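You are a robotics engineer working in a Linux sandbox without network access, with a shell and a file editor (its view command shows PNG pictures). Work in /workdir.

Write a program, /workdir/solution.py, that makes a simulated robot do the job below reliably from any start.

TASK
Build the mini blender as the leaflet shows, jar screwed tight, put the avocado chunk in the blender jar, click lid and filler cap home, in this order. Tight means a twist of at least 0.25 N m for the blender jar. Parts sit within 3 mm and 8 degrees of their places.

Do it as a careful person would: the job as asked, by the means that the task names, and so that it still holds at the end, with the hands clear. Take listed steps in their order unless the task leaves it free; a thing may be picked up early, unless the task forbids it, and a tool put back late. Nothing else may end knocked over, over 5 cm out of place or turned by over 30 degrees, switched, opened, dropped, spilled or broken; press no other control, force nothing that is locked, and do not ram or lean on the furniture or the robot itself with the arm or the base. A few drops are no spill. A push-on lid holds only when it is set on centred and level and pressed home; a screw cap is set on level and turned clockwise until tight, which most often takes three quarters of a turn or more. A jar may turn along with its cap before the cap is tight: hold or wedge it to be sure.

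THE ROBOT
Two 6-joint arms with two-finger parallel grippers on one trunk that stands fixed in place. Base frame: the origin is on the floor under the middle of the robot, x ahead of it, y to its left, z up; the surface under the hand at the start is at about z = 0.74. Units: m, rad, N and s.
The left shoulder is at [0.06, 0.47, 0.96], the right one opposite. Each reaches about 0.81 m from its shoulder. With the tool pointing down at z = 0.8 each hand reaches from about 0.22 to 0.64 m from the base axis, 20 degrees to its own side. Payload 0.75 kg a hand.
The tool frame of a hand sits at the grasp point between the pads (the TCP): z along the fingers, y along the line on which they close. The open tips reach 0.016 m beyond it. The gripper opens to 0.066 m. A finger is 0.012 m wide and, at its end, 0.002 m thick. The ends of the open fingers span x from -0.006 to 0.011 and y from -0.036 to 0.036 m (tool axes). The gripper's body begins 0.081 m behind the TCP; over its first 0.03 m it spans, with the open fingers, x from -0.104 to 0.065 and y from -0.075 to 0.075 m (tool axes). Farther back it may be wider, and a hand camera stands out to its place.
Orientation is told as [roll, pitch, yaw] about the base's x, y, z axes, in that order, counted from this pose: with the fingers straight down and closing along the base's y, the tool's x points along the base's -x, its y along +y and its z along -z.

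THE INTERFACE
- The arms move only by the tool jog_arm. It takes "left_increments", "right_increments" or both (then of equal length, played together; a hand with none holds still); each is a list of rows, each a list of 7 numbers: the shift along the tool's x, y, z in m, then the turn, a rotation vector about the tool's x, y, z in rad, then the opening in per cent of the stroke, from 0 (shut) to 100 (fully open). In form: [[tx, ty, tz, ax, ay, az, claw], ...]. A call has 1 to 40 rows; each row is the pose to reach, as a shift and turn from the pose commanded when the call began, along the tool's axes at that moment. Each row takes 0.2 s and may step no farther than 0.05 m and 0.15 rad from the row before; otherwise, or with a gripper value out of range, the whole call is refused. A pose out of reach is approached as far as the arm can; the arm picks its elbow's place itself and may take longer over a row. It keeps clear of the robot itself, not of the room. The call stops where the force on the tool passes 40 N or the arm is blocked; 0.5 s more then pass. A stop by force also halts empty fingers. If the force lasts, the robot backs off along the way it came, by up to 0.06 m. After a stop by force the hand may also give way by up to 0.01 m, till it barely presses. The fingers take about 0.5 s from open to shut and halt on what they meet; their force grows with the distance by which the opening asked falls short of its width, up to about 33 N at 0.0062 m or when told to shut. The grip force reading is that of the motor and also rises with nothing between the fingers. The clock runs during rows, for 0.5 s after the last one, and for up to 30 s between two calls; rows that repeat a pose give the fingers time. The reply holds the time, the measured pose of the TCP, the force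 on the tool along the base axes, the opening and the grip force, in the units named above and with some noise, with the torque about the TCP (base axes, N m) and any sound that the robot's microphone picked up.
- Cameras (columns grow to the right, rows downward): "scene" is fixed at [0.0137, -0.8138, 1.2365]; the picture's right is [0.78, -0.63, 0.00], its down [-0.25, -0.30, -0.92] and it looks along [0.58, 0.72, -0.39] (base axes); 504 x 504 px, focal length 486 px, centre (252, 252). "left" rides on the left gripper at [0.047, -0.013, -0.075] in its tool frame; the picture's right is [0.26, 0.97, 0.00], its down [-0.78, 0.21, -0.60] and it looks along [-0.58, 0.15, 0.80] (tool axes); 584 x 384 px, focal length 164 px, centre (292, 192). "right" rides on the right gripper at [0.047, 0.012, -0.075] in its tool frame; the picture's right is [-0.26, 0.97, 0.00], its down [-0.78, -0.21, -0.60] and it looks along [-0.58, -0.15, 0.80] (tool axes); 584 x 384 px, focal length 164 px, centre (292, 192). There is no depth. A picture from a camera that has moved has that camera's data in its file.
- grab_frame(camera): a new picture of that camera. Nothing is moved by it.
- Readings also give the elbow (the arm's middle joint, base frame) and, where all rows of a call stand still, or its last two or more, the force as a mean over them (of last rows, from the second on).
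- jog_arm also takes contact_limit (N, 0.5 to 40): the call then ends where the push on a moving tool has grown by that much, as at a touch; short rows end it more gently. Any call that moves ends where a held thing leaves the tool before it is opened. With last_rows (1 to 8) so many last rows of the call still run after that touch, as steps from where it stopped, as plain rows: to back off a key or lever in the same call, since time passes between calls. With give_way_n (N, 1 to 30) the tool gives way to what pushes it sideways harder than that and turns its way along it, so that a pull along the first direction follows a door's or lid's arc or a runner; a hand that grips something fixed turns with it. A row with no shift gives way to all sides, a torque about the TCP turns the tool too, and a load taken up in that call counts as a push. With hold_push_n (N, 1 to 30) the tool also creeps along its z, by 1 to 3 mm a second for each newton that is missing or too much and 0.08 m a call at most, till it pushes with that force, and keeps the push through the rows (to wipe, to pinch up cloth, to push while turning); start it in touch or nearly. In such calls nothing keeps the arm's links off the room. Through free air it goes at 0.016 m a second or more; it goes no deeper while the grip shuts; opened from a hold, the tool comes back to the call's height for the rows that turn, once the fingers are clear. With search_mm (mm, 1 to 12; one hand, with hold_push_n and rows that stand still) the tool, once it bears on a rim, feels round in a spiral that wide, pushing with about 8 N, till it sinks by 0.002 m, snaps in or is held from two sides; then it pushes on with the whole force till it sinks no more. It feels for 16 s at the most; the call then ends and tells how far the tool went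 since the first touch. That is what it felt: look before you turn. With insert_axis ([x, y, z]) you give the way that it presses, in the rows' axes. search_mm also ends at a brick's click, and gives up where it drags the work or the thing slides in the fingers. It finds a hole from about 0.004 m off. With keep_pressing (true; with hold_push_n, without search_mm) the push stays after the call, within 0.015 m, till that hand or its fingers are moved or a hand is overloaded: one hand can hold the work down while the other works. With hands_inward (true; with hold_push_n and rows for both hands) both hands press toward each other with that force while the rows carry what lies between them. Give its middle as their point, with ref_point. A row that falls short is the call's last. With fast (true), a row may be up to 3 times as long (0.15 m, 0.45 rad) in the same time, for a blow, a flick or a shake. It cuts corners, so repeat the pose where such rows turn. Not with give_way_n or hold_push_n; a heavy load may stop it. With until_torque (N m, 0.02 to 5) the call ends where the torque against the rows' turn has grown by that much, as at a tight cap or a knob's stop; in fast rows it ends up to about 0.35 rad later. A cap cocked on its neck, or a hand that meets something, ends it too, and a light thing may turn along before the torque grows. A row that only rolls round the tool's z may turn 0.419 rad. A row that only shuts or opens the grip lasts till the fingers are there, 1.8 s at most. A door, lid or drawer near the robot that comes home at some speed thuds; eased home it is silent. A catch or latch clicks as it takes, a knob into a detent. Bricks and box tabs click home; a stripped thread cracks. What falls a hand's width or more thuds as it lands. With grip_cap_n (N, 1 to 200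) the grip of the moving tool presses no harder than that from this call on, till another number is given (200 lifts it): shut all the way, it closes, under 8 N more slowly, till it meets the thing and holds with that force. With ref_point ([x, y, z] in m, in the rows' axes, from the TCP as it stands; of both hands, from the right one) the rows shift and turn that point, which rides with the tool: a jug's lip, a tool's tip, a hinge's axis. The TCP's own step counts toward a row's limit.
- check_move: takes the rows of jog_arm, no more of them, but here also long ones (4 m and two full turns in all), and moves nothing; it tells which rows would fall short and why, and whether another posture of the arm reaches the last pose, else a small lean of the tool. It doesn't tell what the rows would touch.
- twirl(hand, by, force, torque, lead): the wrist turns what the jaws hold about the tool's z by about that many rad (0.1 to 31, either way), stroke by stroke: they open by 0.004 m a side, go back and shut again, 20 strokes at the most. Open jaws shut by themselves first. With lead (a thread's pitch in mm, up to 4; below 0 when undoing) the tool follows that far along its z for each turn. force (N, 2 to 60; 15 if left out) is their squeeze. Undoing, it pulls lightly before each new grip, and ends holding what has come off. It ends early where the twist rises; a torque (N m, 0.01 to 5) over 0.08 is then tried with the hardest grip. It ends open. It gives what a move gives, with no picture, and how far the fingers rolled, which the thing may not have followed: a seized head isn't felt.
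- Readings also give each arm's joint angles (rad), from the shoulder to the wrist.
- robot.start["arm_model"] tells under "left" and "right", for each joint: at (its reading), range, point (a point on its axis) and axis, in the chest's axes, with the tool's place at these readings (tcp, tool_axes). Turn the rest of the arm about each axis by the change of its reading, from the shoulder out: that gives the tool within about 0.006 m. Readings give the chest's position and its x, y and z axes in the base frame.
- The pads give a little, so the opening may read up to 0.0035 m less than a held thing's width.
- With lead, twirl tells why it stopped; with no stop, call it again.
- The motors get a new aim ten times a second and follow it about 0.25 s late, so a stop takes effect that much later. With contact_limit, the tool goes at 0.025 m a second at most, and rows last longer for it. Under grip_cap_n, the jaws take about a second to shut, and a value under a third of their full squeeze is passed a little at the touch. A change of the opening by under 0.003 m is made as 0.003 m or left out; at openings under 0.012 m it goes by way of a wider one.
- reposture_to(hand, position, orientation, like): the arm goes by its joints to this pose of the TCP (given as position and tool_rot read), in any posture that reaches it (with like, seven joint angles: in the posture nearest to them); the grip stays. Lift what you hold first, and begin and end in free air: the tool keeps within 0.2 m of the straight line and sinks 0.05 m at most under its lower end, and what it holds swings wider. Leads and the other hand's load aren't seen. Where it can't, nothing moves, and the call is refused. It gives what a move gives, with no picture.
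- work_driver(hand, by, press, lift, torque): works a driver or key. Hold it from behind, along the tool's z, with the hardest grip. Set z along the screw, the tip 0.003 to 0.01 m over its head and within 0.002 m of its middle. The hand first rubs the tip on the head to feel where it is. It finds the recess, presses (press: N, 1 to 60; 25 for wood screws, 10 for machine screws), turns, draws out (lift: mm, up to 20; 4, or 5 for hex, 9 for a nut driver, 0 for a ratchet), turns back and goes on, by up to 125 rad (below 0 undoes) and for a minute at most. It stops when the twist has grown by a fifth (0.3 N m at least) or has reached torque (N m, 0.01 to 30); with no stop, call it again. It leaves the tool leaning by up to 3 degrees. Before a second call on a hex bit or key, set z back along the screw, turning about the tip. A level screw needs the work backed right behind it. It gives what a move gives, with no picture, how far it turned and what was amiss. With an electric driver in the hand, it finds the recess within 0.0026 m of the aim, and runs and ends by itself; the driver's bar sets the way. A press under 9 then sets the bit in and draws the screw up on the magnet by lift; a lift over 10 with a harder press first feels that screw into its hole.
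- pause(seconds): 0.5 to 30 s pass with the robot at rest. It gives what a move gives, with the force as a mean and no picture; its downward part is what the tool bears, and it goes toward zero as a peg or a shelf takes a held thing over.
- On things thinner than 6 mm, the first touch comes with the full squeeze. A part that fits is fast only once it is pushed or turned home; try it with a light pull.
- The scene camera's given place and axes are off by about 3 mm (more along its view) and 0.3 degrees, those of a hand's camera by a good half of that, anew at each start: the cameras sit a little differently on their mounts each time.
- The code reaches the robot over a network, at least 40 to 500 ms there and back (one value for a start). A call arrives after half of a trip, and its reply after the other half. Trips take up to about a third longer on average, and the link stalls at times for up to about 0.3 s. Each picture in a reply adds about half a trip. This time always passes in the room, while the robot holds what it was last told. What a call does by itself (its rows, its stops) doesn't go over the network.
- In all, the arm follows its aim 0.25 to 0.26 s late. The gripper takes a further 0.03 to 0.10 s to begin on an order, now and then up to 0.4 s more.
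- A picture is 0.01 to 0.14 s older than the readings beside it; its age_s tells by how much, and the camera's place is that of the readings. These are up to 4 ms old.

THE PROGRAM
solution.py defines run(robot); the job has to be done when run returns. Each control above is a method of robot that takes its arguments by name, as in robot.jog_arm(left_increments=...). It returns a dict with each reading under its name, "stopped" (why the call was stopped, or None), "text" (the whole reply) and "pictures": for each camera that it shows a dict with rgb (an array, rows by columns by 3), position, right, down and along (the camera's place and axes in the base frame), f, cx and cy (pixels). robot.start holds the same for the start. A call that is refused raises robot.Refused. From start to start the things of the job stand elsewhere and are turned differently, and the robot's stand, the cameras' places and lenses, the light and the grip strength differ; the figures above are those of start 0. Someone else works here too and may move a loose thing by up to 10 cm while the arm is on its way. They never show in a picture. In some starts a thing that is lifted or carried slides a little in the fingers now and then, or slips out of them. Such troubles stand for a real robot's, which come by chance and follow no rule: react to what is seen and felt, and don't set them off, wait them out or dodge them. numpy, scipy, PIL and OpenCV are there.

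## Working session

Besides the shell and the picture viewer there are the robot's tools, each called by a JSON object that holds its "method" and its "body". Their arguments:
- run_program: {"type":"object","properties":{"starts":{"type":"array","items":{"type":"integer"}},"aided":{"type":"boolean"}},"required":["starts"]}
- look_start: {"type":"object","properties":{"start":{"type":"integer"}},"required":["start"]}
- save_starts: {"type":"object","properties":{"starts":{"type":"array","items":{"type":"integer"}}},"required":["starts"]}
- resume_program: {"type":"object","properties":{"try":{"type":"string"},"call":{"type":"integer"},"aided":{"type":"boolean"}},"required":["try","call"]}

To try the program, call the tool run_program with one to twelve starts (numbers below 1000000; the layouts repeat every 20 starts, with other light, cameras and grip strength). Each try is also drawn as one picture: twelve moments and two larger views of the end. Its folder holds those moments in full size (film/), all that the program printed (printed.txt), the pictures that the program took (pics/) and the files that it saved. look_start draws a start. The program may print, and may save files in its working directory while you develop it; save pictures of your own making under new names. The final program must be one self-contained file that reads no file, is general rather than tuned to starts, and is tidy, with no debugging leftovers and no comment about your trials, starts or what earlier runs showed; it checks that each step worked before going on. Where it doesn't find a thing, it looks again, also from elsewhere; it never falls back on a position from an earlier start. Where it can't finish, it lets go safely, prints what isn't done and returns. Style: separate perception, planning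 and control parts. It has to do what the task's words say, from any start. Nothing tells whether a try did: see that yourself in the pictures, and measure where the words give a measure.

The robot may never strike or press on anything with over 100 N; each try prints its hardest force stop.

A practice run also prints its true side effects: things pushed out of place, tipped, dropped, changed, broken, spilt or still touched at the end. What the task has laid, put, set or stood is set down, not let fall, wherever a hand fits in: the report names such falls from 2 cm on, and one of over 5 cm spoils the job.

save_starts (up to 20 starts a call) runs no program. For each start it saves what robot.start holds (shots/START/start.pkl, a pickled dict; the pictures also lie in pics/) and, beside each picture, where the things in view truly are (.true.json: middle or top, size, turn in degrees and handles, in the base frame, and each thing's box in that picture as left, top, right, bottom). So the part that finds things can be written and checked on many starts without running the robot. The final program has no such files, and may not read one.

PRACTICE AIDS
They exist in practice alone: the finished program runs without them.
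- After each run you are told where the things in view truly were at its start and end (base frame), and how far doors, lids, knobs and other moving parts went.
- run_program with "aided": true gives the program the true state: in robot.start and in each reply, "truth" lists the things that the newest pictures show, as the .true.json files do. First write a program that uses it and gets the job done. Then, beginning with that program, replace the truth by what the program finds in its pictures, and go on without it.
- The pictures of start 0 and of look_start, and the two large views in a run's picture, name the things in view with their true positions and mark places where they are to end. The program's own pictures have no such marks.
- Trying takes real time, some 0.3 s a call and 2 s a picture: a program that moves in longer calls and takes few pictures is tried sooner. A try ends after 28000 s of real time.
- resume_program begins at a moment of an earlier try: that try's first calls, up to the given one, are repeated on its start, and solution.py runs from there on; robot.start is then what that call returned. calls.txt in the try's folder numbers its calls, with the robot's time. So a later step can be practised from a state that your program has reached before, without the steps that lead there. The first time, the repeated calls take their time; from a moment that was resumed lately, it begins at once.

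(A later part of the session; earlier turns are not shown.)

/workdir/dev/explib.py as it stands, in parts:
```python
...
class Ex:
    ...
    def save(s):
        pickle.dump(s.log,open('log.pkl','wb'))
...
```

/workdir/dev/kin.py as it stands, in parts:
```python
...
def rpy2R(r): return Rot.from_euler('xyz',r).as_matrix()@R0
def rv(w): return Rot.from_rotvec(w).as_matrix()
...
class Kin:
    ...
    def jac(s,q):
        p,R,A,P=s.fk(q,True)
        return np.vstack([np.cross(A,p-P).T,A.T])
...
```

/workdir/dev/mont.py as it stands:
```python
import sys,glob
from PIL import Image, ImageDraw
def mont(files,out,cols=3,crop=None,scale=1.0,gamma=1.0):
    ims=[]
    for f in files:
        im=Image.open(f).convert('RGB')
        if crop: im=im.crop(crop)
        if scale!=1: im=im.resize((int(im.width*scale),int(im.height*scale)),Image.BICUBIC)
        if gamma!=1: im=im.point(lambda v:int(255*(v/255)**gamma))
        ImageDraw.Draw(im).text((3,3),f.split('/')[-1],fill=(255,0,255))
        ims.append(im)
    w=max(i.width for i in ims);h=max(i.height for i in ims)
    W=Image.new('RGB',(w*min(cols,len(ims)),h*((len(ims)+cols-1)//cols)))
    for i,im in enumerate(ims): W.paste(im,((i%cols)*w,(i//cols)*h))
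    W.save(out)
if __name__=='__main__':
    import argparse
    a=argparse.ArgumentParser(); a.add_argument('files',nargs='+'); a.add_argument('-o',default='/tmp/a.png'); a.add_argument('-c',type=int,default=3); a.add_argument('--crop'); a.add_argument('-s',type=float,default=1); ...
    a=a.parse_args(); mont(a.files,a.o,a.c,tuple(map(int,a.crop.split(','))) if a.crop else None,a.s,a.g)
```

{"method": "run_program", "body": {"starts": [0,5,17,20], "aided": true}}

```text
start 0: the program ran to its end; ended at 136 s after 92 calls; force stops 0; side effects: none; picture: runs/007_start0/film.png
truly, at the start (base frame, m): jar collar middle [0.45, 0.147, 0.762], turned -30.0 degrees; spindle plate middle [0.545, 0.252, 0.758], turned -70.0 degrees; sealing ring middle [0.537, 0.145, 0.748], turned -90.0 degrees; drive coupling middle [0.37, 0.137, 0.751], turned -90.0 degrees; speed knob middle [0.456, 0.352, 0.748], turned -93.0 degrees; blunt beater middle [0.516, 0.349, 0.748], turned -112.0 degrees; blender jar middle [0.491, -0.255, 0.799], turned -91.0 degrees; avocado chunk middle [0.357, -0.167, 0.757], turned 114.0 degrees; blender jar top [0.491, -0.27, 0.759], turned 89.0 degrees; jar lid middle [0.396, -0.274, 0.755], turned -91.0 degrees; filler cap middle [0.316, -0.283, 0.754], turned -91.0 degrees; pink drying tray middle [0.416, -0.224, 0.746], turned -91.0 degrees; blue drying tray middle [0.455, 0.197, 0.747], turned -90.0 degrees; mini blender base middle [0.495, -0.028, 0.782], turned -90.0 degrees; yellow t-shirt middle [0.671, 0.233, 0.772], its own corners (two of the hem, then the upper outer ends) [[0.751, 0.237, 0.741], [0.679, 0.229, 0.741], [0.623, 0.331, 0.741], [0.727, 0.156, 0.741]], the middle of its top edge [0.588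, 0.256, 0.746], 21% lying open
truly, at the end (base frame, m): jar collar middle [0.45, 0.147, 0.762], turned -30.0 degrees; spindle plate middle [0.545, 0.252, 0.758], turned -70.0 degrees; drive coupling middle [0.37, 0.137, 0.751], turned -90.0 degrees; speed knob middle [0.456, 0.352, 0.748], turned -93.0 degrees; blunt beater middle [0.516, 0.349, 0.748], turned -112.0 degrees; blender jar middle [0.491, -0.255, 0.799], turned -91.0 degrees; avocado chunk middle [0.357, -0.167, 0.757], turned 114.0 degrees; blender jar top [0.491, -0.27, 0.759], turned 89.0 degrees; jar lid middle [0.396, -0.274, 0.755], turned -91.0 degrees; filler cap middle [0.316, -0.283, 0.754], turned -91.0 degrees; pink drying tray middle [0.416, -0.224, 0.746], turned -91.0 degrees; blue drying tray middle [0.455, 0.197, 0.747], turned -90.0 degrees

start 5: the program ran to its end; ended at 130 s after 92 calls; force stops 0; side effects: none; picture: runs/007_start5/film.png
truly, at the start (base frame, m): jar collar middle [0.4, 0.247, 0.762], turned -30.0 degrees; spindle plate middle [0.495, 0.352, 0.758], turned -70.0 degrees; sealing ring middle [0.487, 0.245, 0.748], turned -90.0 degrees; drive coupling middle [0.32, 0.237, 0.751], turned -90.0 degrees; speed knob middle [0.342, 0.376, 0.752], turned 171.0 degrees; blunt beater middle [0.471, 0.443, 0.748], turned 91.0 degrees; blender jar middle [0.475, -0.165, 0.799], turned -92.0 degrees; avocado chunk middle [0.344, -0.073, 0.757], turned 113.0 degrees; blender jar top [0.474, -0.18, 0.759], turned 88.0 degrees; jar lid middle [0.379, -0.181, 0.755], turned -92.0 degrees; filler cap middle [0.299, -0.188, 0.754], turned -92.0 degrees; pink drying tray middle [0.401, -0.132, 0.746], turned -92.0 degrees; mini blender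 base middle [0.445, 0.072, 0.782], turned -90.0 degrees; blue drying tray middle [0.405, 0.297, 0.747], turned -90.0 degrees
truly, at the end (base frame, m): jar collar middle [0.4, 0.247, 0.762], turned -30.0 degrees; spindle plate middle [0.495, 0.352, 0.758], turned -70.0 degrees; sealing ring middle [0.487, 0.245, 0.748], turned -90.0 degrees; drive coupling middle [0.32, 0.237, 0.751], turned -90.0 degrees; speed knob middle [0.342, 0.376, 0.752], turned 171.0 degrees; blunt beater middle [0.471, 0.443, 0.748], turned 91.0 degrees; blender jar middle [0.475, -0.165, 0.799], turned -92.0 degrees; avocado chunk middle [0.344, -0.073, 0.757], turned 113.0 degrees; jar lid middle [0.379, -0.181, 0.755], turned -92.0 degrees; filler cap middle [0.299, -0.188, 0.754], turned -92.0 degrees; blue drying tray middle [0.405, 0.297, 0.747], turned -90.0 degrees; brush cushion middle [0.484, -0.647, 0.746], turned -5.0 degrees; pink drying tray middle [0.401, -0.132, 0.746], turned -92.0 degrees; hair towel middle [0.602, -0.411, 0.761], its own corners [[0.678, -0.335, 0.743], [0.61, -0.392, 0.743], [0.463, -0.357, 0.778], [0.566, -0.534, 0.746]], 28% lying open; yellow t-shirt middle [0.621, 0.333, 0.771], its own corners (two of the hem, then the upper outer ends) [[0.701, 0.337, 0.741], [0.629, 0.329, 0.741], [0.573, 0.431, 0.741], [0.677, 0.256, 0.741]], the middle of its top edge [0.538, 0.356, 0.746], 21% lying open

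start 17: the program ran to its end; ended at 133 s after 92 calls; force stops 0; side effects: none; picture: runs/007_start17/film.png
truly, at the start (base frame, m): jar collar middle [0.45, 0.097, 0.762], turned -30.0 degrees; spindle plate middle [0.545, 0.202, 0.758], turned -70.0 degrees; sealing ring middle [0.537, 0.095, 0.748], turned -90.0 degrees; drive coupling middle [0.37, 0.087, 0.751], turned -90.0 degrees; speed knob middle [0.417, 0.298, 0.748], turned 174.0 degrees; blunt beater middle [0.373, 0.199, 0.752], turned -145.0 degrees; blender jar middle [0.507, -0.321, 0.799], turned -85.0 degrees; avocado chunk middle [0.366, -0.246, 0.757], turned 120.0 degrees; blender jar top [0.508, -0.336, 0.759], turned 95.0 degrees; jar lid middle [0.414, -0.349, 0.755], turned -85.0 degrees; filler cap middle [0.335, -0.365, 0.754], turned -85.0 degrees; pink drying tray middle [0.43, -0.297, 0.746], turned -85.0 degrees; mini blender base middle [0.495, -0.078, 0.782], turned -90.0 degrees; blue drying tray middle [0.455, 0.147, 0.747], turned -90.0 degrees
truly, at the end (base frame, m): jar collar middle [0.45, 0.097, 0.762], turned -30.0 degrees; spindle plate middle [0.545, 0.202, 0.758], turned -70.0 degrees; sealing ring middle [0.537, 0.095, 0.748], turned -90.0 degrees; drive coupling middle [0.37, 0.087, 0.751], turned -90.0 degrees; blunt beater middle [0.373, 0.199, 0.752], turned -145.0 degrees; blender jar middle [0.507, -0.321, 0.799], turned -85.0 degrees; avocado chunk middle [0.366, -0.246, 0.757], turned 120.0 degrees; blender jar top [0.508, -0.336, 0.759], turned 95.0 degrees; jar lid middle [0.414, -0.349, 0.755], turned -85.0 degrees; filler cap middle [0.335, -0.365, 0.754], turned -85.0 degrees; pink drying tray middle [0.43, -0.297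, 0.746], turned -85.0 degrees; blue drying tray middle [0.455, 0.147, 0.747], turned -90.0 degrees

start 20: the program ran to its end; ended at 175 s after 92 calls; force stops 0; side effects: none; picture: runs/007_start20/film.png
truly, at the start (base frame, m): jar collar middle [0.45, 0.147, 0.762], turned -30.0 degrees; spindle plate middle [0.545, 0.252, 0.758], turned -70.0 degrees; sealing ring middle [0.537, 0.145, 0.748], turned -90.0 degrees; drive coupling middle [0.37, 0.137, 0.751], turned -90.0 degrees; speed knob middle [0.456, 0.352, 0.748], turned -93.0 degrees; blunt beater middle [0.516, 0.349, 0.748], turned -112.0 degrees; blender jar middle [0.491, -0.255, 0.799], turned -91.0 degrees; avocado chunk middle [0.357, -0.167, 0.757], turned 114.0 degrees; blender jar top [0.491, -0.27, 0.759], turned 89.0 degrees; jar lid middle [0.396, -0.274, 0.755], turned -91.0 degrees; filler cap middle [0.316, -0.283, 0.754], turned -91.0 degrees; pink drying tray middle [0.416, -0.224, 0.746], turned -91.0 degrees; blue drying tray middle [0.455, 0.197, 0.747], turned -90.0 degrees; mini blender base middle [0.495, -0.028, 0.782], turned -90.0 degrees
truly, at the end (base frame, m): jar collar middle [0.45, 0.147, 0.762], turned -30.0 degrees; spindle plate middle [0.545, 0.252, 0.758], turned -70.0 degrees; sealing ring middle [0.537, 0.145, 0.748], turned -90.0 degrees; drive coupling middle [0.37, 0.137, 0.751], turned -90.0 degrees; speed knob middle [0.456, 0.352, 0.748], turned -93.0 degrees; blunt beater middle [0.516, 0.349, 0.748], turned -112.0 degrees; blender jar middle [0.491, -0.255, 0.799], turned -91.0 degrees; avocado chunk middle [0.357, -0.167, 0.757], turned 114.0 degrees; filler cap middle [0.316, -0.283, 0.754], turned -91.0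 degrees; pink drying tray middle [0.416, -0.224, 0.746], turned -91.0 degrees; blue drying tray middle [0.455, 0.197, 0.747], turned -90.0 degrees
```

```bash
cd /workdir; ls runs; D=runs/007_start0; F=($(ls $D/pics/*.png | tail -n +4)); python3 dev/mont.py ${F[@]:0:7} ${F[@]:23:5} -o /tmp/a.png
```

```text
002_start8
003_start0
004_start0
005_start2
006_start0
007_start0
007_start17
007_start20
007_start5
```

View /tmp/a.png

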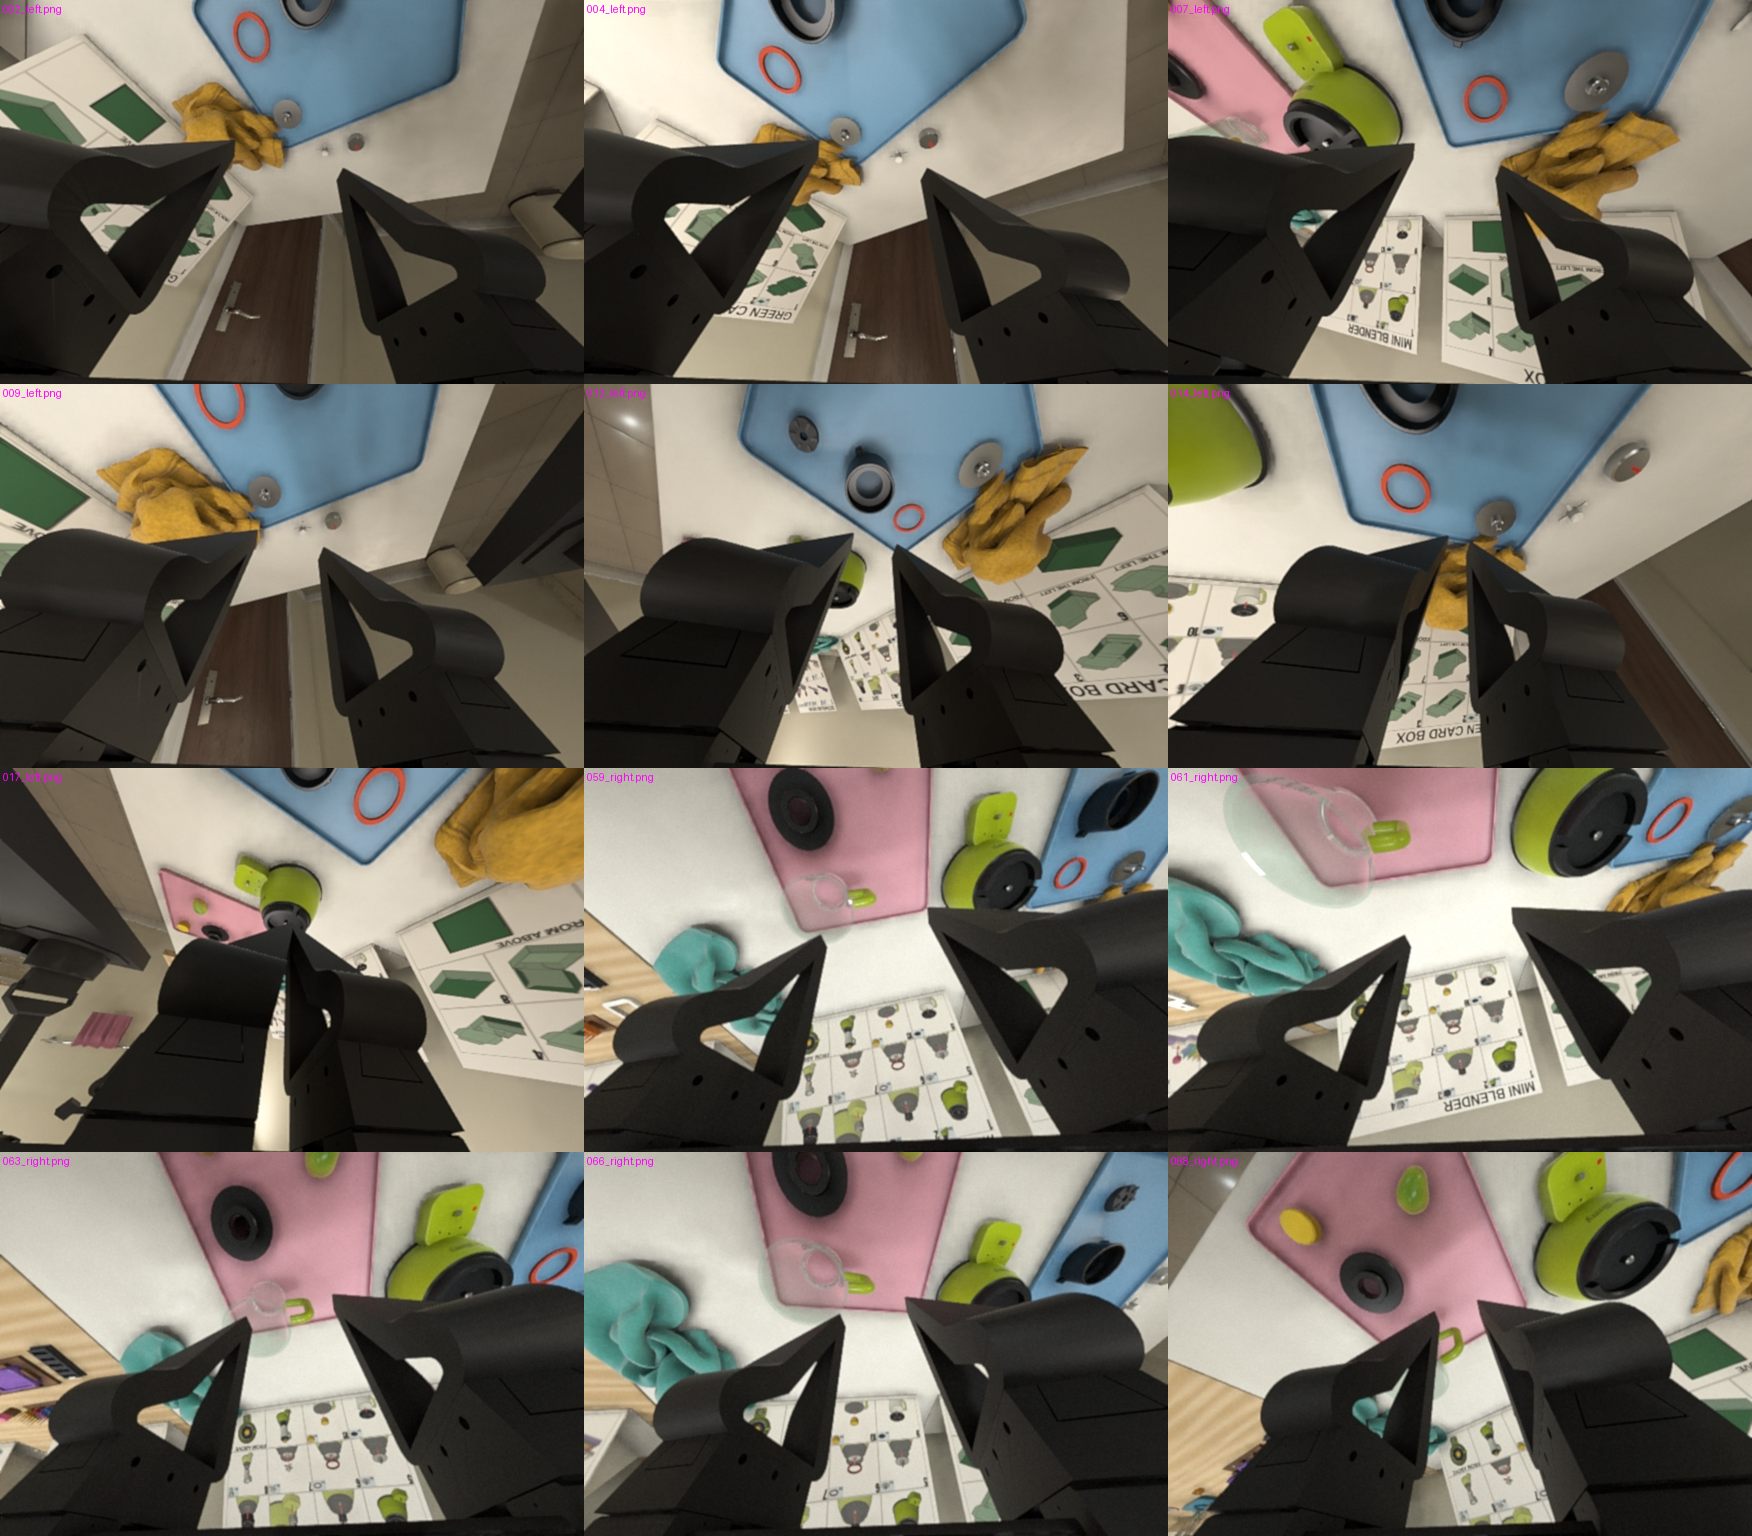

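```bash
cd /workdir; cat > dev/trayfit.py <<'E'
import sys; sys.path.insert(0,'/workdir/dev')
from kin import *
import pickle, cv2
from scipy.optimize import least_squares
from scipy.ndimage import map_coordinates
np.set_printoptions(precision=2,suppress=True,linewidth=200)
def tray_edges(rgb,kind):
    im=cv2.GaussianBlur(rgb.astype(np.float32),(0,0),0.7)+4
    r,g,b=im[...,0],im[...,1],im[...,2]
    if kind=='blue': s=np.log(b/r); m=(s>0.2)&(b>g*1.04)&(b>45)
    else: s=np.log(np.sqrt(r*b)/g); m=(s>0.06)&(r>1.17*g)&(b>0.95*g)&(r>70)
    n,lab,st,_=cv2.connectedComponentsWithStats(m.astype(np.uint8))
    if n<2: return np.zeros((0,2))
    m=np.isin(lab,[i for i in range(1,n) if st[i,4]>400]).astype(np.uint8)
    cs,_=cv2.findContours(m,cv2.RETR_EXTERNAL,cv2.CHAIN_APPROX_NONE)
    out=[]
    for c in cs:
        c=c[:,0].astype(float)
        t=np.roll(c,-4,0)-np.roll(c,4,0); t/=np.linalg.norm(t,axis=1)[:,None]+1e-9
        nrm=np.c_[-t[:,1],t[:,0]]
        d=np.arange(-3,5.1,0.25)
        P=c[:,None]+nrm[:,None]*d[None,:,None]
        ok=(P[...,0].min(1)>1)&(P[...,0].max(1)<582)&(P[...,1].min(1)>1)&(P[...,1].max(1)<382)
        C=np.stack([map_coordinates(im[...,k],[P[...,1],P[...,0]],order=1) for k in range(3)],-1)
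        o=C[:,-4:].mean(1)
        ok&=(o.min(1)>80)&(o.max(1)/o.min(1)<1.35)&(o[:,0]>=o[:,2]*0.95)&(o[:,0]<o[:,1]*1.15)
        L=(C/255)**2.2
        gr=np.diff(L[...,0 if kind=='blue' else 1],axis=1); k=gr.argmax(1)
        for i in np.where(ok&(k>3)&(k<len(d)-6))[0][::2]:
            w=np.clip(gr[i,k[i]-4:k[i]+5]-0.3*gr[i,k[i]],0,None); x=(w*(d[k[i]-4:k[i]+5]+0.125)).sum()/w.sum()
            out.append(c[i]+nrm[i]*x)
    return np.array(out).reshape(-1,2)
def sdf(xy,hx,hy,r):
    q=np.abs(xy)-[hx-r,hy-r]
    return np.linalg.norm(np.maximum(q,0),axis=-1)+np.minimum(q.max(-1),0)-r
G0=np.array([0.135,0.115,0.015,0.751,0.003,0.741])
def resid(uv,p,Rc,pic,tr,G=G0,off=0.5):
    def f(uv):
        d=np.c_[(uv[:,0]+off-pic['cx'])/pic['f'],(uv[:,1]+off-pic['cy'])/pic['f'],np.ones(len(uv))]@Rc.T
        d[:,2]=np.minimum(d[:,2],-0.05)
        c,s=np.cos(tr[2]),np.sin(tr[2]); o=[]
        for z,sh in [(G[3],0),(G[5],G[4])]:
            xy=(p[:2]+d[:,:2]*((z-p[2])/d[:,2])[:,None]-tr[:2])@np.array([[c,-s],[s,c]])
            o.append(sdf(xy,G[0],G[1],G[2])+sh)
        return np.minimum(*o)
    a=f(uv); g=np.hypot(f(uv+[.5,0])-a,f(uv+[0,.5])-a)*2
    return a/np.maximum(g,1e-5)
def camR(pic): return Rot.from_matrix(np.c_[pic['right'],pic['down'],pic['along']]).as_matrix()
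def load(run):
    st,rec=pickle.load(open(f'/workdir/runs/{run}/log.pkl','rb'))
    T={t['name']:t for t in st['truth'] if 'centre' in t}
    tr={k:np.r_[T[k+' drying tray']['centre'][:2],np.radians(T[k+' drying tray']['yaw']+90)] for k in ['blue','pink']}
    for r in rec: r['e']={k:tray_edges(r['pic']['rgb'],k) for k in tr}
    return st,rec,tr
if __name__=='__main__':
  for run in sys.argv[1:]:
    st,rec,tr=load(run)
    for r in rec:
        pic=r['pic']; k='blue' if r['h']=='left' else 'pink'; uv=r['e'][k]
        if len(uv)<80: continue
        Rc=camR(pic); x=np.zeros(6)
        for sc in [10,3,0.7]:
            o=least_squares(lambda x:np.r_[resid(uv,pic['position']+x[:3],rv(x[3:])@Rc,pic,tr[k]),x[:3]/0.03,x[3:]/0.1],x,loss='cauchy',f_scale=sc,x_scale=0.01); x=o.x
        Rt=rpy2R(r['rep'][r['h']+'_tool_rot']); pt=np.array(r['rep'][r['h']+'_position'])
        dt=x[:3]+(rv(x[3:])-np.eye(3))@(pt-pic['position'])
        C=np.linalg.inv(o.jac.T@o.jac)
        print(r['h'],len(uv),'med %.2f'%np.median(np.abs(o.fun)),'tcp',1000*dt,'rot',np.degrees(x[3:]),'tool',np.degrees(Rt.T@x[3:]),'sd',np.degrees(np.sqrt(np.diag(C))[3:]).max().round(2),np.degrees(r['rep'][r['h']+'_tool_rot']).round())
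E
python3 dev/trayfit.py 007_start0
```

```text
left 207 med 0.19 tcp [ 2.56 -2.2  -0.27] rot [-0.32 -1.4   4.08] tool [ 0.12 -1.22 -4.15] sd 0.72 [ -6. -15.  42.]
left 231 med 0.30 tcp [ 2.17 -2.27  0.99] rot [-0.16 -1.43  3.71] tool [-0.17 -1.25 -3.77] sd 0.65 [ -0. -14.  25.]
left 211 med 0.21 tcp [ 2.87 -3.88 -3.39] rot [ 0.95 -0.06  4.09] tool [-1.79  0.08 -3.8 ] sd 0.71 [ -6. -14. -34.]
left 205 med 0.21 tcp [-1.47 -2.21  0.69] rot [ 0.58 -3.24  3.81] tool [ 0.91 -1.9  -4.57] sd 0.7 [ 10. -15.  46.]
left 212 med 0.56 tcp [ 51.76 -34.01   9.22] rot [10.01 10.88 -1.41] tool [ 6.37 13.27  1.91] sd 1.08 [  9. -14. -67.]
left 225 med 0.17 tcp [ 0.32 -0.93  0.16] rot [-0.76 -2.01  3.49] tool [-0.28 -1.51 -3.8 ] sd 0.72 [  9. -14.  -5.]
left 124 med 0.13 tcp [ 1.53 -0.06  2.65] rot [0.64 1.74 3.71] tool [-0.37  1.   -4.01] sd 3.57 [  1. -29. -81.]
left 218 med 0.34 tcp [ 24.43 -72.95 -13.36] rot [18.16 -1.48  3.91] tool [-17.59   4.59  -4.1 ] sd 2.01 [  0.   1. -19.]
left 177 med 0.13 tcp [ 2.   -2.74 -0.27] rot [ 0.37 -2.38  4.15] tool [-0.22 -1.66 -4.49] sd 1.14 [  8. -14.  29.]
left 227 med 3.22 tcp [ 133.62  -85.83 -176.89] rot [49.36  3.37 11.54] tool [-50.63   4.06   0.99] sd 0.84 [  7. -14.  -1.]
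left 262 med 0.18 tcp [ 0.14  0.5  -0.69] rot [ 0.87 -1.29  4.21] tool [ 0.07 -1.55 -4.21] sd 0.54 [ 0.  1. 35.]
left 188 med 1.15 tcp [ 138.28  -88.1  -158.74] rot [62.77  6.63 17.79] tool [-62.11 -20.38  -5.23] sd 0.91 [  8. -14.  25.]
left 189 med 0.24 tcp [ 3.04 -1.86 -2.47] rot [ 0.61 -1.61  4.29] tool [-1.52 -0.39 -4.35] sd 1.16 [  4.   1. -46.]
left 182 med 0.20 tcp [ 3.66 -5.24 -3.66] rot [ 2.17 -1.15  4.23] tool [-2.13  0.92 -4.31] sd 1.45 [ -2.   1. -53.]
left 220 med 0.78 tcp [  24.78 -102.8   -31.84] rot [26.96 -2.4   4.42] tool [-26.76  -3.03  -5.18] sd 1.85 [-1.  2.  1.]
left 110 med 0.23 tcp [-3.48  3.06  4.56] rot [-1.83  0.27  3.15] tool [-0.2  -0.97 -3.51] sd 3.79 [  1. -30. -42.]
left 225 med 0.20 tcp [ 8.59 -1.28 -0.99] rot [1.13 0.28 4.  ] tool [-0.69  0.79 -4.04] sd 1.3 [ -2.   1. -38.]
left 243 med 0.24 tcp [ 83.02 -52.66 -96.68] rot [28.85 -2.44  3.42] tool [-27.85  -7.88   3.49] sd 1.27 [ -1. -14.  11.]
left 216 med 0.19 tcp [ 2.93 -0.82 -1.36] rot [ 1.41 -1.86  4.34] tool [-1.46 -0.05 -4.71] sd 0.5 [ -5.  11. -62.]
left 209 med 0.28 tcp [ 0.45 -2.81  0.79] rot [ 2.15 -1.91  4.46] tool [-1.3  -1.89 -4.79] sd 1.03 [ 7.  2. 18.]
left 229 med 1.01 tcp [-13.19 -33.9    6.65] rot [ 7.17 -7.13  1.3 ] tool [-9.18  4.32 -0.92] sd 0.98 [  8.   1. -69.]
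left 221 med 0.27 tcp [ 0.1   1.01 -1.6 ] rot [ 1.89 -0.58  4.39] tool [-0.91 -1.43 -4.51] sd 0.62 [-6. 10. 12.]
right 208 med 0.20 tcp [ 2.   -0.33  1.61] rot [-1.89  0.41  1.05] tool [ 1.87  0.71 -0.92] sd 0.76 [9. 1. 5.]
right 255 med 0.32 tcp [4.12 0.35 2.18] rot [-1.87  0.93  1.2 ] tool [ 1.41  1.35 -1.41] sd 1.25 [  9. -14.   6.]
right 217 med 0.24 tcp [ 0.91 -1.92  1.95] rot [-1.38  0.08  1.27] tool [ 1.4   0.15 -1.24] sd 0.87 [2. 1. 1.]
right 207 med 0.24 tcp [ 0.47 -3.54  1.58] rot [-1.11  0.11  1.31] tool [ 1.03  0.68 -1.21] sd 0.8 [ 9.  1. 19.]
right 158 med 0.16 tcp [ 2.61  4.79 -1.12] rot [-3.06 -0.02  1.5 ] tool [ 2.9  -0.9  -1.55] sd 0.64 [  7.   1. -20.]
right 177 med 0.21 tcp [-0.63  4.93  2.38] rot [-3.22 -0.33  0.64] tool [ 1.48  2.91 -0.48] sd 0.61 [ 3.  1. 69.]/workdir/dev/trayfit.py:26: RuntimeWarning: invalid value encountered in divide
  ok&=(o.min(1)>80)&(o.max(1)/o.min(1)<1.35)&(o[:,0]>=o[:,2]*0.95)&(o[:,0]<o[:,1]*1.15)
/workdir/dev/trayfit.py:30: RuntimeWarning: invalid value encountered in scalar divide
  w=np.clip(gr[i,k[i]-4:k[i]+5]-0.3*gr[i,k[i]],0,None); x=(w*(d[k[i]-4:k[i]+5]+0.125)).sum()/w.sum()
Traceback (most recent call last):
  File "/workdir/dev/trayfit.py", line 63, in <module>
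    o=least_squares(lambda x:np.r_[resid(uv,pic['position']+x[:3],rv(x[3:])@Rc,pic,tr[k]),x[:3]/0.03,x[3:]/0.1],x,loss='cauchy',f_scale=sc,x_scale=0.01); x=o.x
ValueError: Residuals are not finite in the initial point.
```

```bash
cd /workdir; sed -i 's/ok&=(o.min(1)>80)/ok\&=(np.isfinite(o).all(1))\&(o.min(1)>80)/; s/x=(w\*(d\[k\[i\]-4:k\[i\]+5\]+0.125)).sum()\/w.sum()/x=(w*(d[k[i]-4:k[i]+5]+0.125)).sum()\/(w.sum()+1e-12)/' dev/trayfit.py
cat > dev/globfit.py <<'E'
from trayfit import *
import warnings; warnings.simplefilter('ignore')
def prep(run):
    st,rec,tr=load(run)
    K={h:Kin(st,h) for h in ['left','right']}
    for r in rec:
        h=r['h']; rep=r['rep']
        r['pt']=np.array(rep[h+'_position']); r['Rt']=rpy2R(rep[h+'_tool_rot'])
        r['q']=K[h].ik(r['pt'],r['Rt'],np.array(rep[h+'_joint angles'])[J6]); r['J']=K[h].jac(r['q'])
        r['qc']=K[h].ik(*r['cmd'],r['q'])
        r['Rc']=camR(r['pic']); r['fk']=K[h].fk(r['q'],True)
    return st,rec,tr,K
def feats(r,model):
    J=r['J']; cols=[J[:,i] for i in range(6)]; sd=[.01,.01,.01,.05,.05,.08]
    p,R,A,P=r['fk']
    if 'g' in model:
        for i in [1,2,3,4]:
            com=p-0.1*R[:,2]; tau=A[i]@np.cross(com-P[i],[0,0,-1])
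            cols.append(J[:,i]*tau); sd.append(0.05 if i<3 else 0.3)
    if 't' in model:
        for k in range(3): cols.append(np.r_[R[:,k],0,0,0]); sd.append(0.01)
        for k in range(2): cols.append(np.r_[0,0,0,R[:,k]]); sd.append(0.05)
    if 'c' in model:
        for k in range(3): cols.append(np.r_[R[:,k],0,0,0]); sd.append(0.002)
        for k in range(2): cols.append(np.r_[np.cross(R[:,k],p-r['pic']['position']),R[:,k]]); sd.append(0.003)
    if 'b' in model:
        for k in range(3): cols.append(np.eye(6)[k]); sd.append(0.005)
    if 'd' in model:
        for i in range(6): cols.append(J[:,i]*(r['qc'][i]-r['q'][i])); sd.append(0.5)
    return np.array(cols).T,np.array(sd)
def campose(r,dx):
    D=rv(dx[3:]); return r['pt']+dx[:3]+D@(r['pic']['position']-r['pt']),D@r['Rc']
def fit(rec,tr,h,model,G=G0,x0=None):
    rs=[r for r in rec if r['h']==h]; k='blue' if h=='left' else 'pink'
    F=[feats(r,model)[0] for r in rs]; sd=feats(rs[0],model)[1]; n=len(sd)
    def res(x):
        t=tr[k]+x[n:n+3]*[.0005,.0005,.005]; g=G+x[n+3:]*0.002
        return np.concatenate([resid(r['e'][k],*campose(r,f@(x[:n]*sd)),r['pic'],t,g) for r,f in zip(rs,F) if len(r['e'][k])]+[x])
    x=np.zeros(n+9)
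    for sc in [8,2,0.5]:
        o=least_squares(res,x,loss='cauchy',f_scale=sc,max_nfev=15); x=o.x
    e=np.abs(o.fun[:-len(x)])
    return x[:n]*sd,tr[k]+x[n:n+3]*[.0005,.0005,.005],G+x[n+3:]*0.002,np.median(e),np.mean(e<1),rs,F
if __name__=='__main__':
    for run in sys.argv[2:]:
        st,rec,tr,K=prep(run)
        for h in ['left','right']:
            for model in sys.argv[1].split(','):
                x,t,G,med,inl,rs,F=fit(rec,tr,h,model)
                print(run,h,model,'med %.3f inl %.2f'%(med,inl),'off deg',np.degrees(x[:6]),'rest',1000*x[6:],'G',1000*G)
E
cd dev; time python3 globfit.py o,c,gc,gt,gtb,gcd 007_start0 007_start5
```

```text
007_start0 left o med 0.490 inl 0.72 off deg [ 0.31  0.86 -0.46 -1.58 -0.46  4.64] rest [] G [133.34 113.52  14.79 750.12  -3.81 737.93]
007_start0 left c med 0.269 inl 0.78 off deg [ 0.64  0.47 -0.03 -1.4  -0.81  5.05] rest [ 0.38  2.75 -0.52  3.71 -2.79] G [134.59 114.63  14.22 749.53  -1.86 742.35]
007_start0 left gc med 0.260 inl 0.78 off deg [ 0.54  0.22 -0.24 -1.38 -0.94  5.04] rest [  4.22  26.7   26.   -19.28   0.24   2.52   0.44   3.01  -2.6 ] G [134.53 114.57  14.2  748.61  -1.93 741.15]
007_start0 left gt med 0.261 inl 0.78 off deg [ 0.54  0.21 -0.24 -1.38 -0.94  5.04] rest [  4.39  27.03  31.33 -15.37   0.08   2.29   0.53   3.04  -2.76] G [134.53 114.56  14.2  748.44  -1.92 741.02]
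007_start0 left gtb med 0.264 inl 0.78 off deg [ 0.36  0.19 -0.23 -1.37 -0.96  5.04] rest [  4.31  28.1   28.96 -17.89   0.07   2.37   0.6    3.25  -2.71  -0.84  -2.04   1.35] G [134.59 114.65  14.24 749.7   -1.82 741.35]
007_start0 left gcd med 0.255 inl 0.78 off deg [ 0.52  0.28 -0.16 -1.36 -0.92  5.04] rest [  3.27  23.06  26.56 -29.92   0.46   2.64  -0.04   3.34  -3.51  -4.06   9.02  11.02  84.95  33.41 142.27] G [134.76 114.77  14.33 748.32  -1.65 740.35]
007_start0 right o med 0.380 inl 0.77 off deg [ 0.01 -0.27  0.35 -1.6   0.56 -0.43] rest [] G [132.79 112.8   12.81 753.2   -4.27 734.69]
007_start0 right c med 0.321 inl 0.78 off deg [ 0.26 -0.12  0.22 -1.7   0.54 -0.52] rest [-2.09  0.83 -1.22 -0.33  6.58] G [133.11 112.88  12.86 753.58  -4.25 734.54]
007_start0 right gc med 0.327 inl 0.78 off deg [ 0.46  0.45 -0.17 -1.67  0.73 -0.52] rest [-13.12   0.03 -26.57 -26.33  -2.04   0.51  -2.54  -1.33   6.75] G [133.57 113.14  13.03 754.49  -4.03 736.98]
007_start0 right gt med 0.323 inl 0.78 off deg [ 0.45  0.06  0.18 -1.69  0.57 -0.51] rest [-4.94 -3.45 12.69  7.23 -1.51  0.82 -0.74 -0.59  6.22] G [133.36 113.03  12.92 753.07  -3.76 736.39]
007_start0 right gtb med 0.320 inl 0.78 off deg [ 0.17 -0.31  0.48 -1.71  0.48 -0.53] rest [ 2.6  -4.83 42.43 25.   -1.5   0.9   0.23 -0.47  5.76  0.42  3.58  1.55] G [133.28 112.93  12.95 753.9   -3.66 737.74]
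007_start0 right gcd med 0.318 inl 0.78 off deg [ 0.45 -0.1   0.24 -1.71  0.5  -0.49] rest [ -1.75  -1.1   36.05  11.98  -1.76   0.91  -0.35  -0.23   5.46  10.69 -14.38 -22.53   7.65 -32.44 -91.09] G [133.35 113.    12.96 752.63  -4.03 734.92]
007_start5 left o med 0.344 inl 0.72 off deg [ 4.7   0.22  0.5   1.67 -0.99 -2.55] rest [] G [134.91 115.19  14.92 746.08   3.   741.  ]
007_start5 left c med 0.306 inl 0.73 off deg [-0.29  0.26  0.02  1.61 -0.54 -2.64] rest [-0.37 -0.45 -2.76 -0.28  0.7 ] G [134.97 115.19  14.96 750.82   3.08 741.05]
007_start5 left gc med 0.302 inl 0.73 off deg [-0.19  0.69 -0.27  1.61 -0.57 -2.65] rest [-8.42  9.28 11.26  3.34 -0.12 -0.45 -2.19 -0.18  0.06] G [135.01 115.23  14.93 749.2    3.   741.  ]
007_start5 left gt med 0.304 inl 0.73 off deg [-0.38  0.6  -0.21  1.61 -0.57 -2.65] rest [-6.58  8.28 12.96  3.08 -0.15 -0.44 -2.2  -0.17  0.12] G [134.98 115.21  14.93 749.42   2.92 740.99]
007_start5 left gtb med 0.299 inl 0.74 off deg [-0.28  0.87 -0.42  1.62 -0.56 -2.63] rest [-12.36  12.57   3.6   -1.18  -0.05  -0.38  -2.26  -0.04   0.07  -0.67   2.2    1.59] G [134.98 115.19  14.95 750.75  -1.22 741.08]
007_start5 left gcd med 0.305 inl 0.73 off deg [-0.08  0.88 -0.36  1.61 -0.62 -2.68] rest [-13.89  11.78  27.     6.59  -0.13  -0.39  -1.85   0.26   0.07 -42.01   1.57 -19.35  28.26 -39.36   0.32] G [135.07 115.29  14.91 748.56   3.   741.  ]
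007_start5 right o med 0.859 inl 0.54 off deg [ 0.1   1.35 -1.15  0.12  1.35 -0.7 ] rest [] G [129.87 109.34  11.46 753.13  -3.03 732.07]
007_start5 right c med 0.273 inl 0.85 off deg [ 0.06  0.21 -0.57  0.    1.16 -1.36] rest [ 0.98  2.36 -2.2   2.92  8.03] G [132.52 112.92  11.8  753.77  -1.46 741.71]
007_start5 right gc med 0.271 inl 0.85 off deg [ 0.07  0.2  -0.61 -0.    1.04 -1.38] rest [-0.16 11.09 83.73 53.81  1.01  2.33  0.76  2.76  7.86] G [132.48 112.87  11.69 750.3   -1.64 739.28]
007_start5 right gt med 0.271 inl 0.85 off deg [ 0.15  0.68 -0.93  0.03  0.9  -1.37] rest [ -9.81  23.   124.63  93.27   1.76   2.2    3.11   3.05   7.5 ] G [132.67 112.98  11.63 746.83   2.44 727.14]
007_start5 right gtb med 0.266 inl 0.85 off deg [ 0.19  0.94 -1.08  0.04  0.83 -1.37] rest [-15.06  28.37 142.81 112.14   1.84   2.2    4.04   3.06   7.37  -0.17  -2.36   6.  ] G [132.76 113.04  11.61 751.15  -2.23 740.67]
007_start5 right gcd med 0.262 inl 0.85 off deg [ 0.04  0.22 -0.53  0.    1.11 -1.34] rest [ -2.48   2.58  83.52  75.18   1.13   2.34   1.21   2.65   7.81  83.68  -9.24   4.55 -64.     5.95 -84.5 ] G [132.75 113.09  11.66 750.04  -2.03 740.18]
real	1m54.249s
user	3m3.618s
sys	0m0.340s
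```

```bash
cd /workdir/dev; python3 - <<'E'
from trayfit import *
from PIL import Image
W=Image.new('RGB',(1600,1200))
for s in range(20):
    st=pickle.load(open(f'/workdir/shots/{s}/start.pkl','rb'))
    o=[]
    for h in ['left','right']:
        pic=st['pictures'][h]; R=rpy2R(st[h+'_tool_rot']); p=np.array(st[h+'_position'])
        o+= [1000*R.T@(pic['position']-p), np.degrees(lg(R.T@camR(pic)))]
    if s<8: print(s,*o)
    if s<12:
        W.paste(Image.fromarray(st['pictures']['left']['rgb']).crop((210,125,370,200)).resize((800,375),Image.BICUBIC).resize((533,250)),((s%3)*533,(s//3)*300))
W.save('/tmp/a.png')
E
```

```text
0 [ 47.11 -12.97 -75.77] [-31.11 -23.91  72.42] [ 45.65  12.68 -76.5 ] [-25.64 -33.36 100.81]
1 [ 47.48 -12.43 -75.75] [-31.21 -23.95  72.46] [ 46.73  11.32 -76.22] [-25.73 -33.37 100.89]
2 [ 47.12 -12.27 -75.66] [-31.21 -24.04  72.47] [ 47.84  11.16 -76.11] [-25.73 -33.4  100.83]
3 [ 47.3  -12.67 -75.7 ] [-31.16 -23.93  72.45] [ 46.38  11.45 -76.21] [-25.77 -33.32 100.86]
4 [ 47.19 -12.18 -75.56] [-31.32 -24.04  72.45] [ 48.22  12.11 -75.86] [-25.77 -33.25 100.81]
5 [ 46.65 -12.93 -75.67] [-31.17 -23.99  72.43] [ 46.46  13.37 -75.97] [-25.69 -33.26 100.8 ]
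6 [ 46.99 -13.09 -75.95] [-31.3  -23.89  72.42] [ 46.26  13.71 -76.01] [-25.7  -33.33 100.72]
7 [ 47.32 -11.8  -75.46] [-31.28 -23.88  72.29] [ 48.22  11.31 -76.19] [-25.75 -33.34 100.68]
```

View /tmp/a.png

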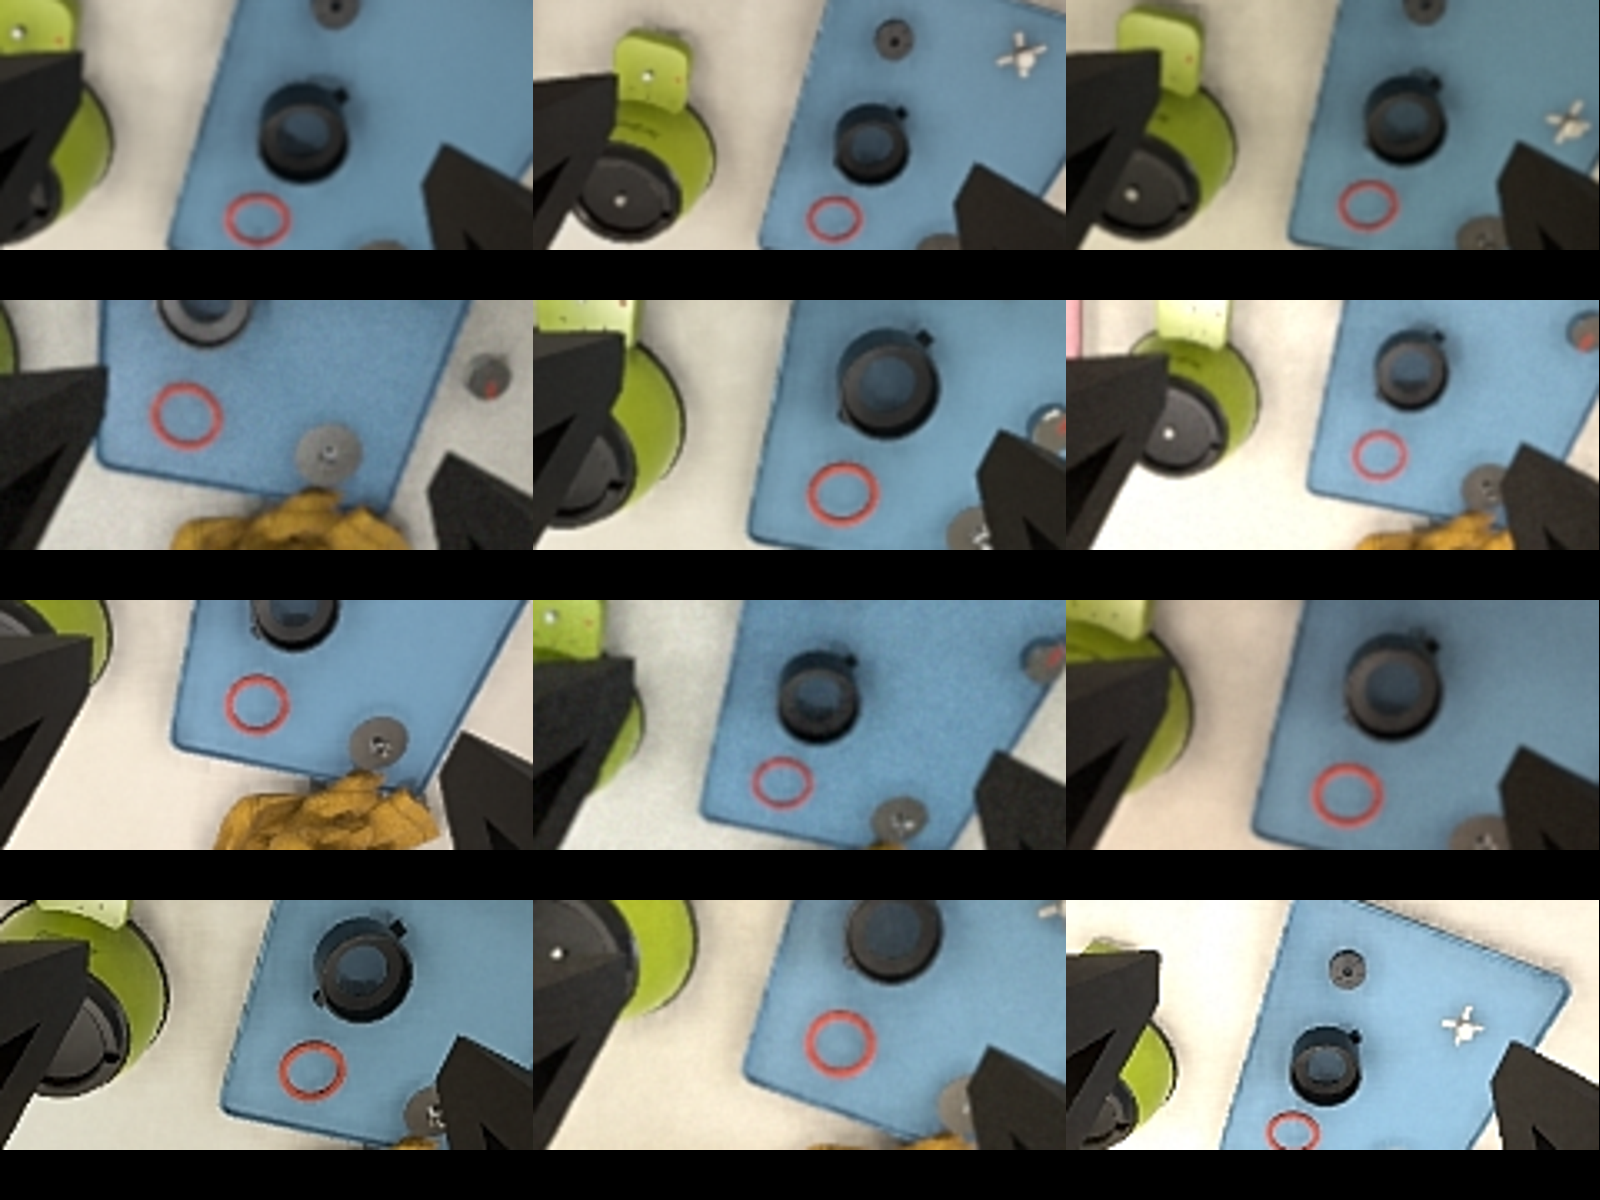

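```bash
cd /workdir/dev; python3 - <<'E'
from trayfit import *
st,rec=pickle.load(open('/workdir/runs/007_start5/log.pkl','rb'))
K={h:Kin(st,h) for h in ['left','right']}
for r in rec[:10]+rec[23:33]:
    h=r['h']; rep=r['rep']; pic=r['pic']
    R=rpy2R(rep[h+'_tool_rot']); p=np.array(rep[h+'_position'])
    q=np.array(rep[h+'_joint angles'])[J6]
    p2,R2=K[h].fk(q)
    print(h,1000*R.T@(pic['position']-p), np.degrees(lg(R.T@camR(pic))),'| vs fk',1000*R2.T@(pic['position']-p2), np.degrees(lg(R2.T@camR(pic))), (K[h].ik(p,R,q)/(2*np.pi/4096))%1)
print(rec[0]['pic']['position'],rec[0]['pic']['right'].tolist())
E
```

```text
left [ 46.89 -13.35 -75.68] [-31.2  -23.91  72.29] | vs fk [ 46.71 -13.15 -75.66] [-31.22 -23.92  72.29] [0.58 0.27 0.01 0.46 0.3  0.05]
left [ 47.12 -12.92 -75.72] [-31.2  -23.86  72.47] | vs fk [ 46.66 -12.79 -75.87] [-31.21 -24.04  72.46] [0.13 0.   0.58 0.35 0.25 0.61]
left [ 46.14 -11.86 -76.19] [-31.   -23.81  72.69] | vs fk [ 46.27 -12.36 -76.03] [-30.99 -23.74  72.63] [0.11 0.3  0.8  0.34 0.83 0.91]
left [ 46.76 -12.68 -75.44] [-31.02 -24.08  72.54] | vs fk [ 46.59 -13.06 -75.55] [-31.07 -24.13  72.47] [0.58 0.86 0.19 0.69 0.06 0.04]
left [ 46.8  -12.71 -75.79] [-31.2  -24.01  72.46] | vs fk [ 47.15 -13.11 -75.58] [-31.17 -24.    72.43] [0.17 0.54 0.86 0.78 0.88 0.43]
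left [ 46.9  -11.99 -75.89] [-31.15 -23.82  72.47] | vs fk [ 46.98 -11.97 -76.12] [-31.21 -23.87  72.44] [0.07 0.75 0.3  0.09 0.62 0.32]
left [ 46.67 -12.72 -75.24] [-31.12 -23.96  72.53] | vs fk [ 46.9  -12.56 -75.48] [-31.23 -23.91  72.51] [0.31 0.75 0.47 0.53 0.12 0.95]
left [ 46.84 -12.44 -75.23] [-31.1  -24.01  72.46] | vs fk [ 47.01 -12.36 -75.4 ] [-31.11 -23.96  72.42] [0.32 0.   0.71 0.74 0.35 0.95]
left [ 46.52 -12.59 -75.76] [-31.14 -23.92  72.41] | vs fk [ 46.54 -12.66 -75.9 ] [-31.19 -24.    72.38] [0.65 0.51 0.97 0.16 0.83 0.29]
left [ 47.11 -12.82 -75.69] [-31.18 -24.01  72.49] | vs fk [ 46.87 -12.63 -76.07] [-31.21 -23.94  72.42] [0.75 0.67 0.51 0.03 0.33 0.53]
right [ 45.78  12.86 -75.71] [-25.69 -33.38 100.86] | vs fk [ 45.68  12.44 -75.41] [-25.72 -33.36 100.85] [0.18 0.47 0.74 0.4  0.2  0.59]
right [ 47.03  13.35 -76.32] [-25.62 -33.29 100.91] | vs fk [ 46.85  13.38 -76.2 ] [-25.54 -33.36 100.89] [0.08 0.17 0.39 0.69 0.53 0.4 ]
right [ 46.04  12.49 -76.27] [-25.77 -33.42 100.75] | vs fk [ 45.9   12.82 -76.01] [-25.74 -33.35 100.74] [0.1  0.04 0.01 0.41 0.07 0.49]
right [ 46.84  13.79 -75.95] [-25.7  -33.32 100.8 ] | vs fk [ 46.68  14.08 -76.18] [-25.76 -33.27 100.9 ] [0.94 0.33 0.4  0.78 0.95 0.54]
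right [ 46.3   13.71 -76.29] [-25.64 -33.22 100.61] | vs fk [ 46.37  13.89 -76.3 ] [-25.63 -33.16 100.56] [0.31 0.99 0.44 0.06 0.86 0.03]
right [ 46.35  13.1  -75.37] [-25.84 -33.45 100.76] | vs fk [ 46.34  13.31 -75.14] [-25.73 -33.39 100.78] [0.4  0.87 0.27 0.41 0.88 0.09]
right [ 46.44  13.41 -76.07] [-25.68 -33.31 100.83] | vs fk [ 46.15  13.22 -76.05] [-25.72 -33.35 100.9 ] [0.35 0.08 0.01 0.53 0.31 0.94]
right [ 46.17  13.2  -76.14] [-25.77 -33.3  100.82] | vs fk [ 45.75  12.91 -76.09] [-25.73 -33.39 100.92] [0.11 0.35 0.19 0.75 0.17 0.28]
right [ 46.9   13.66 -75.89] [-25.66 -33.32 100.85] | vs fk [ 46.82  13.63 -75.95] [-25.7  -33.37 100.75] [0.8  0.73 0.17 0.57 0.88 0.9 ]
right [ 46.02  12.45 -76.26] [-25.7  -33.35 100.82] | vs fk [ 45.86  12.72 -76.12] [-25.66 -33.36 100.79] [0.57 0.74 0.82 0.69 0.17 0.01]
[0.37 0.27 1.04] [-0.8132, 0.5565, -0.1709]
```

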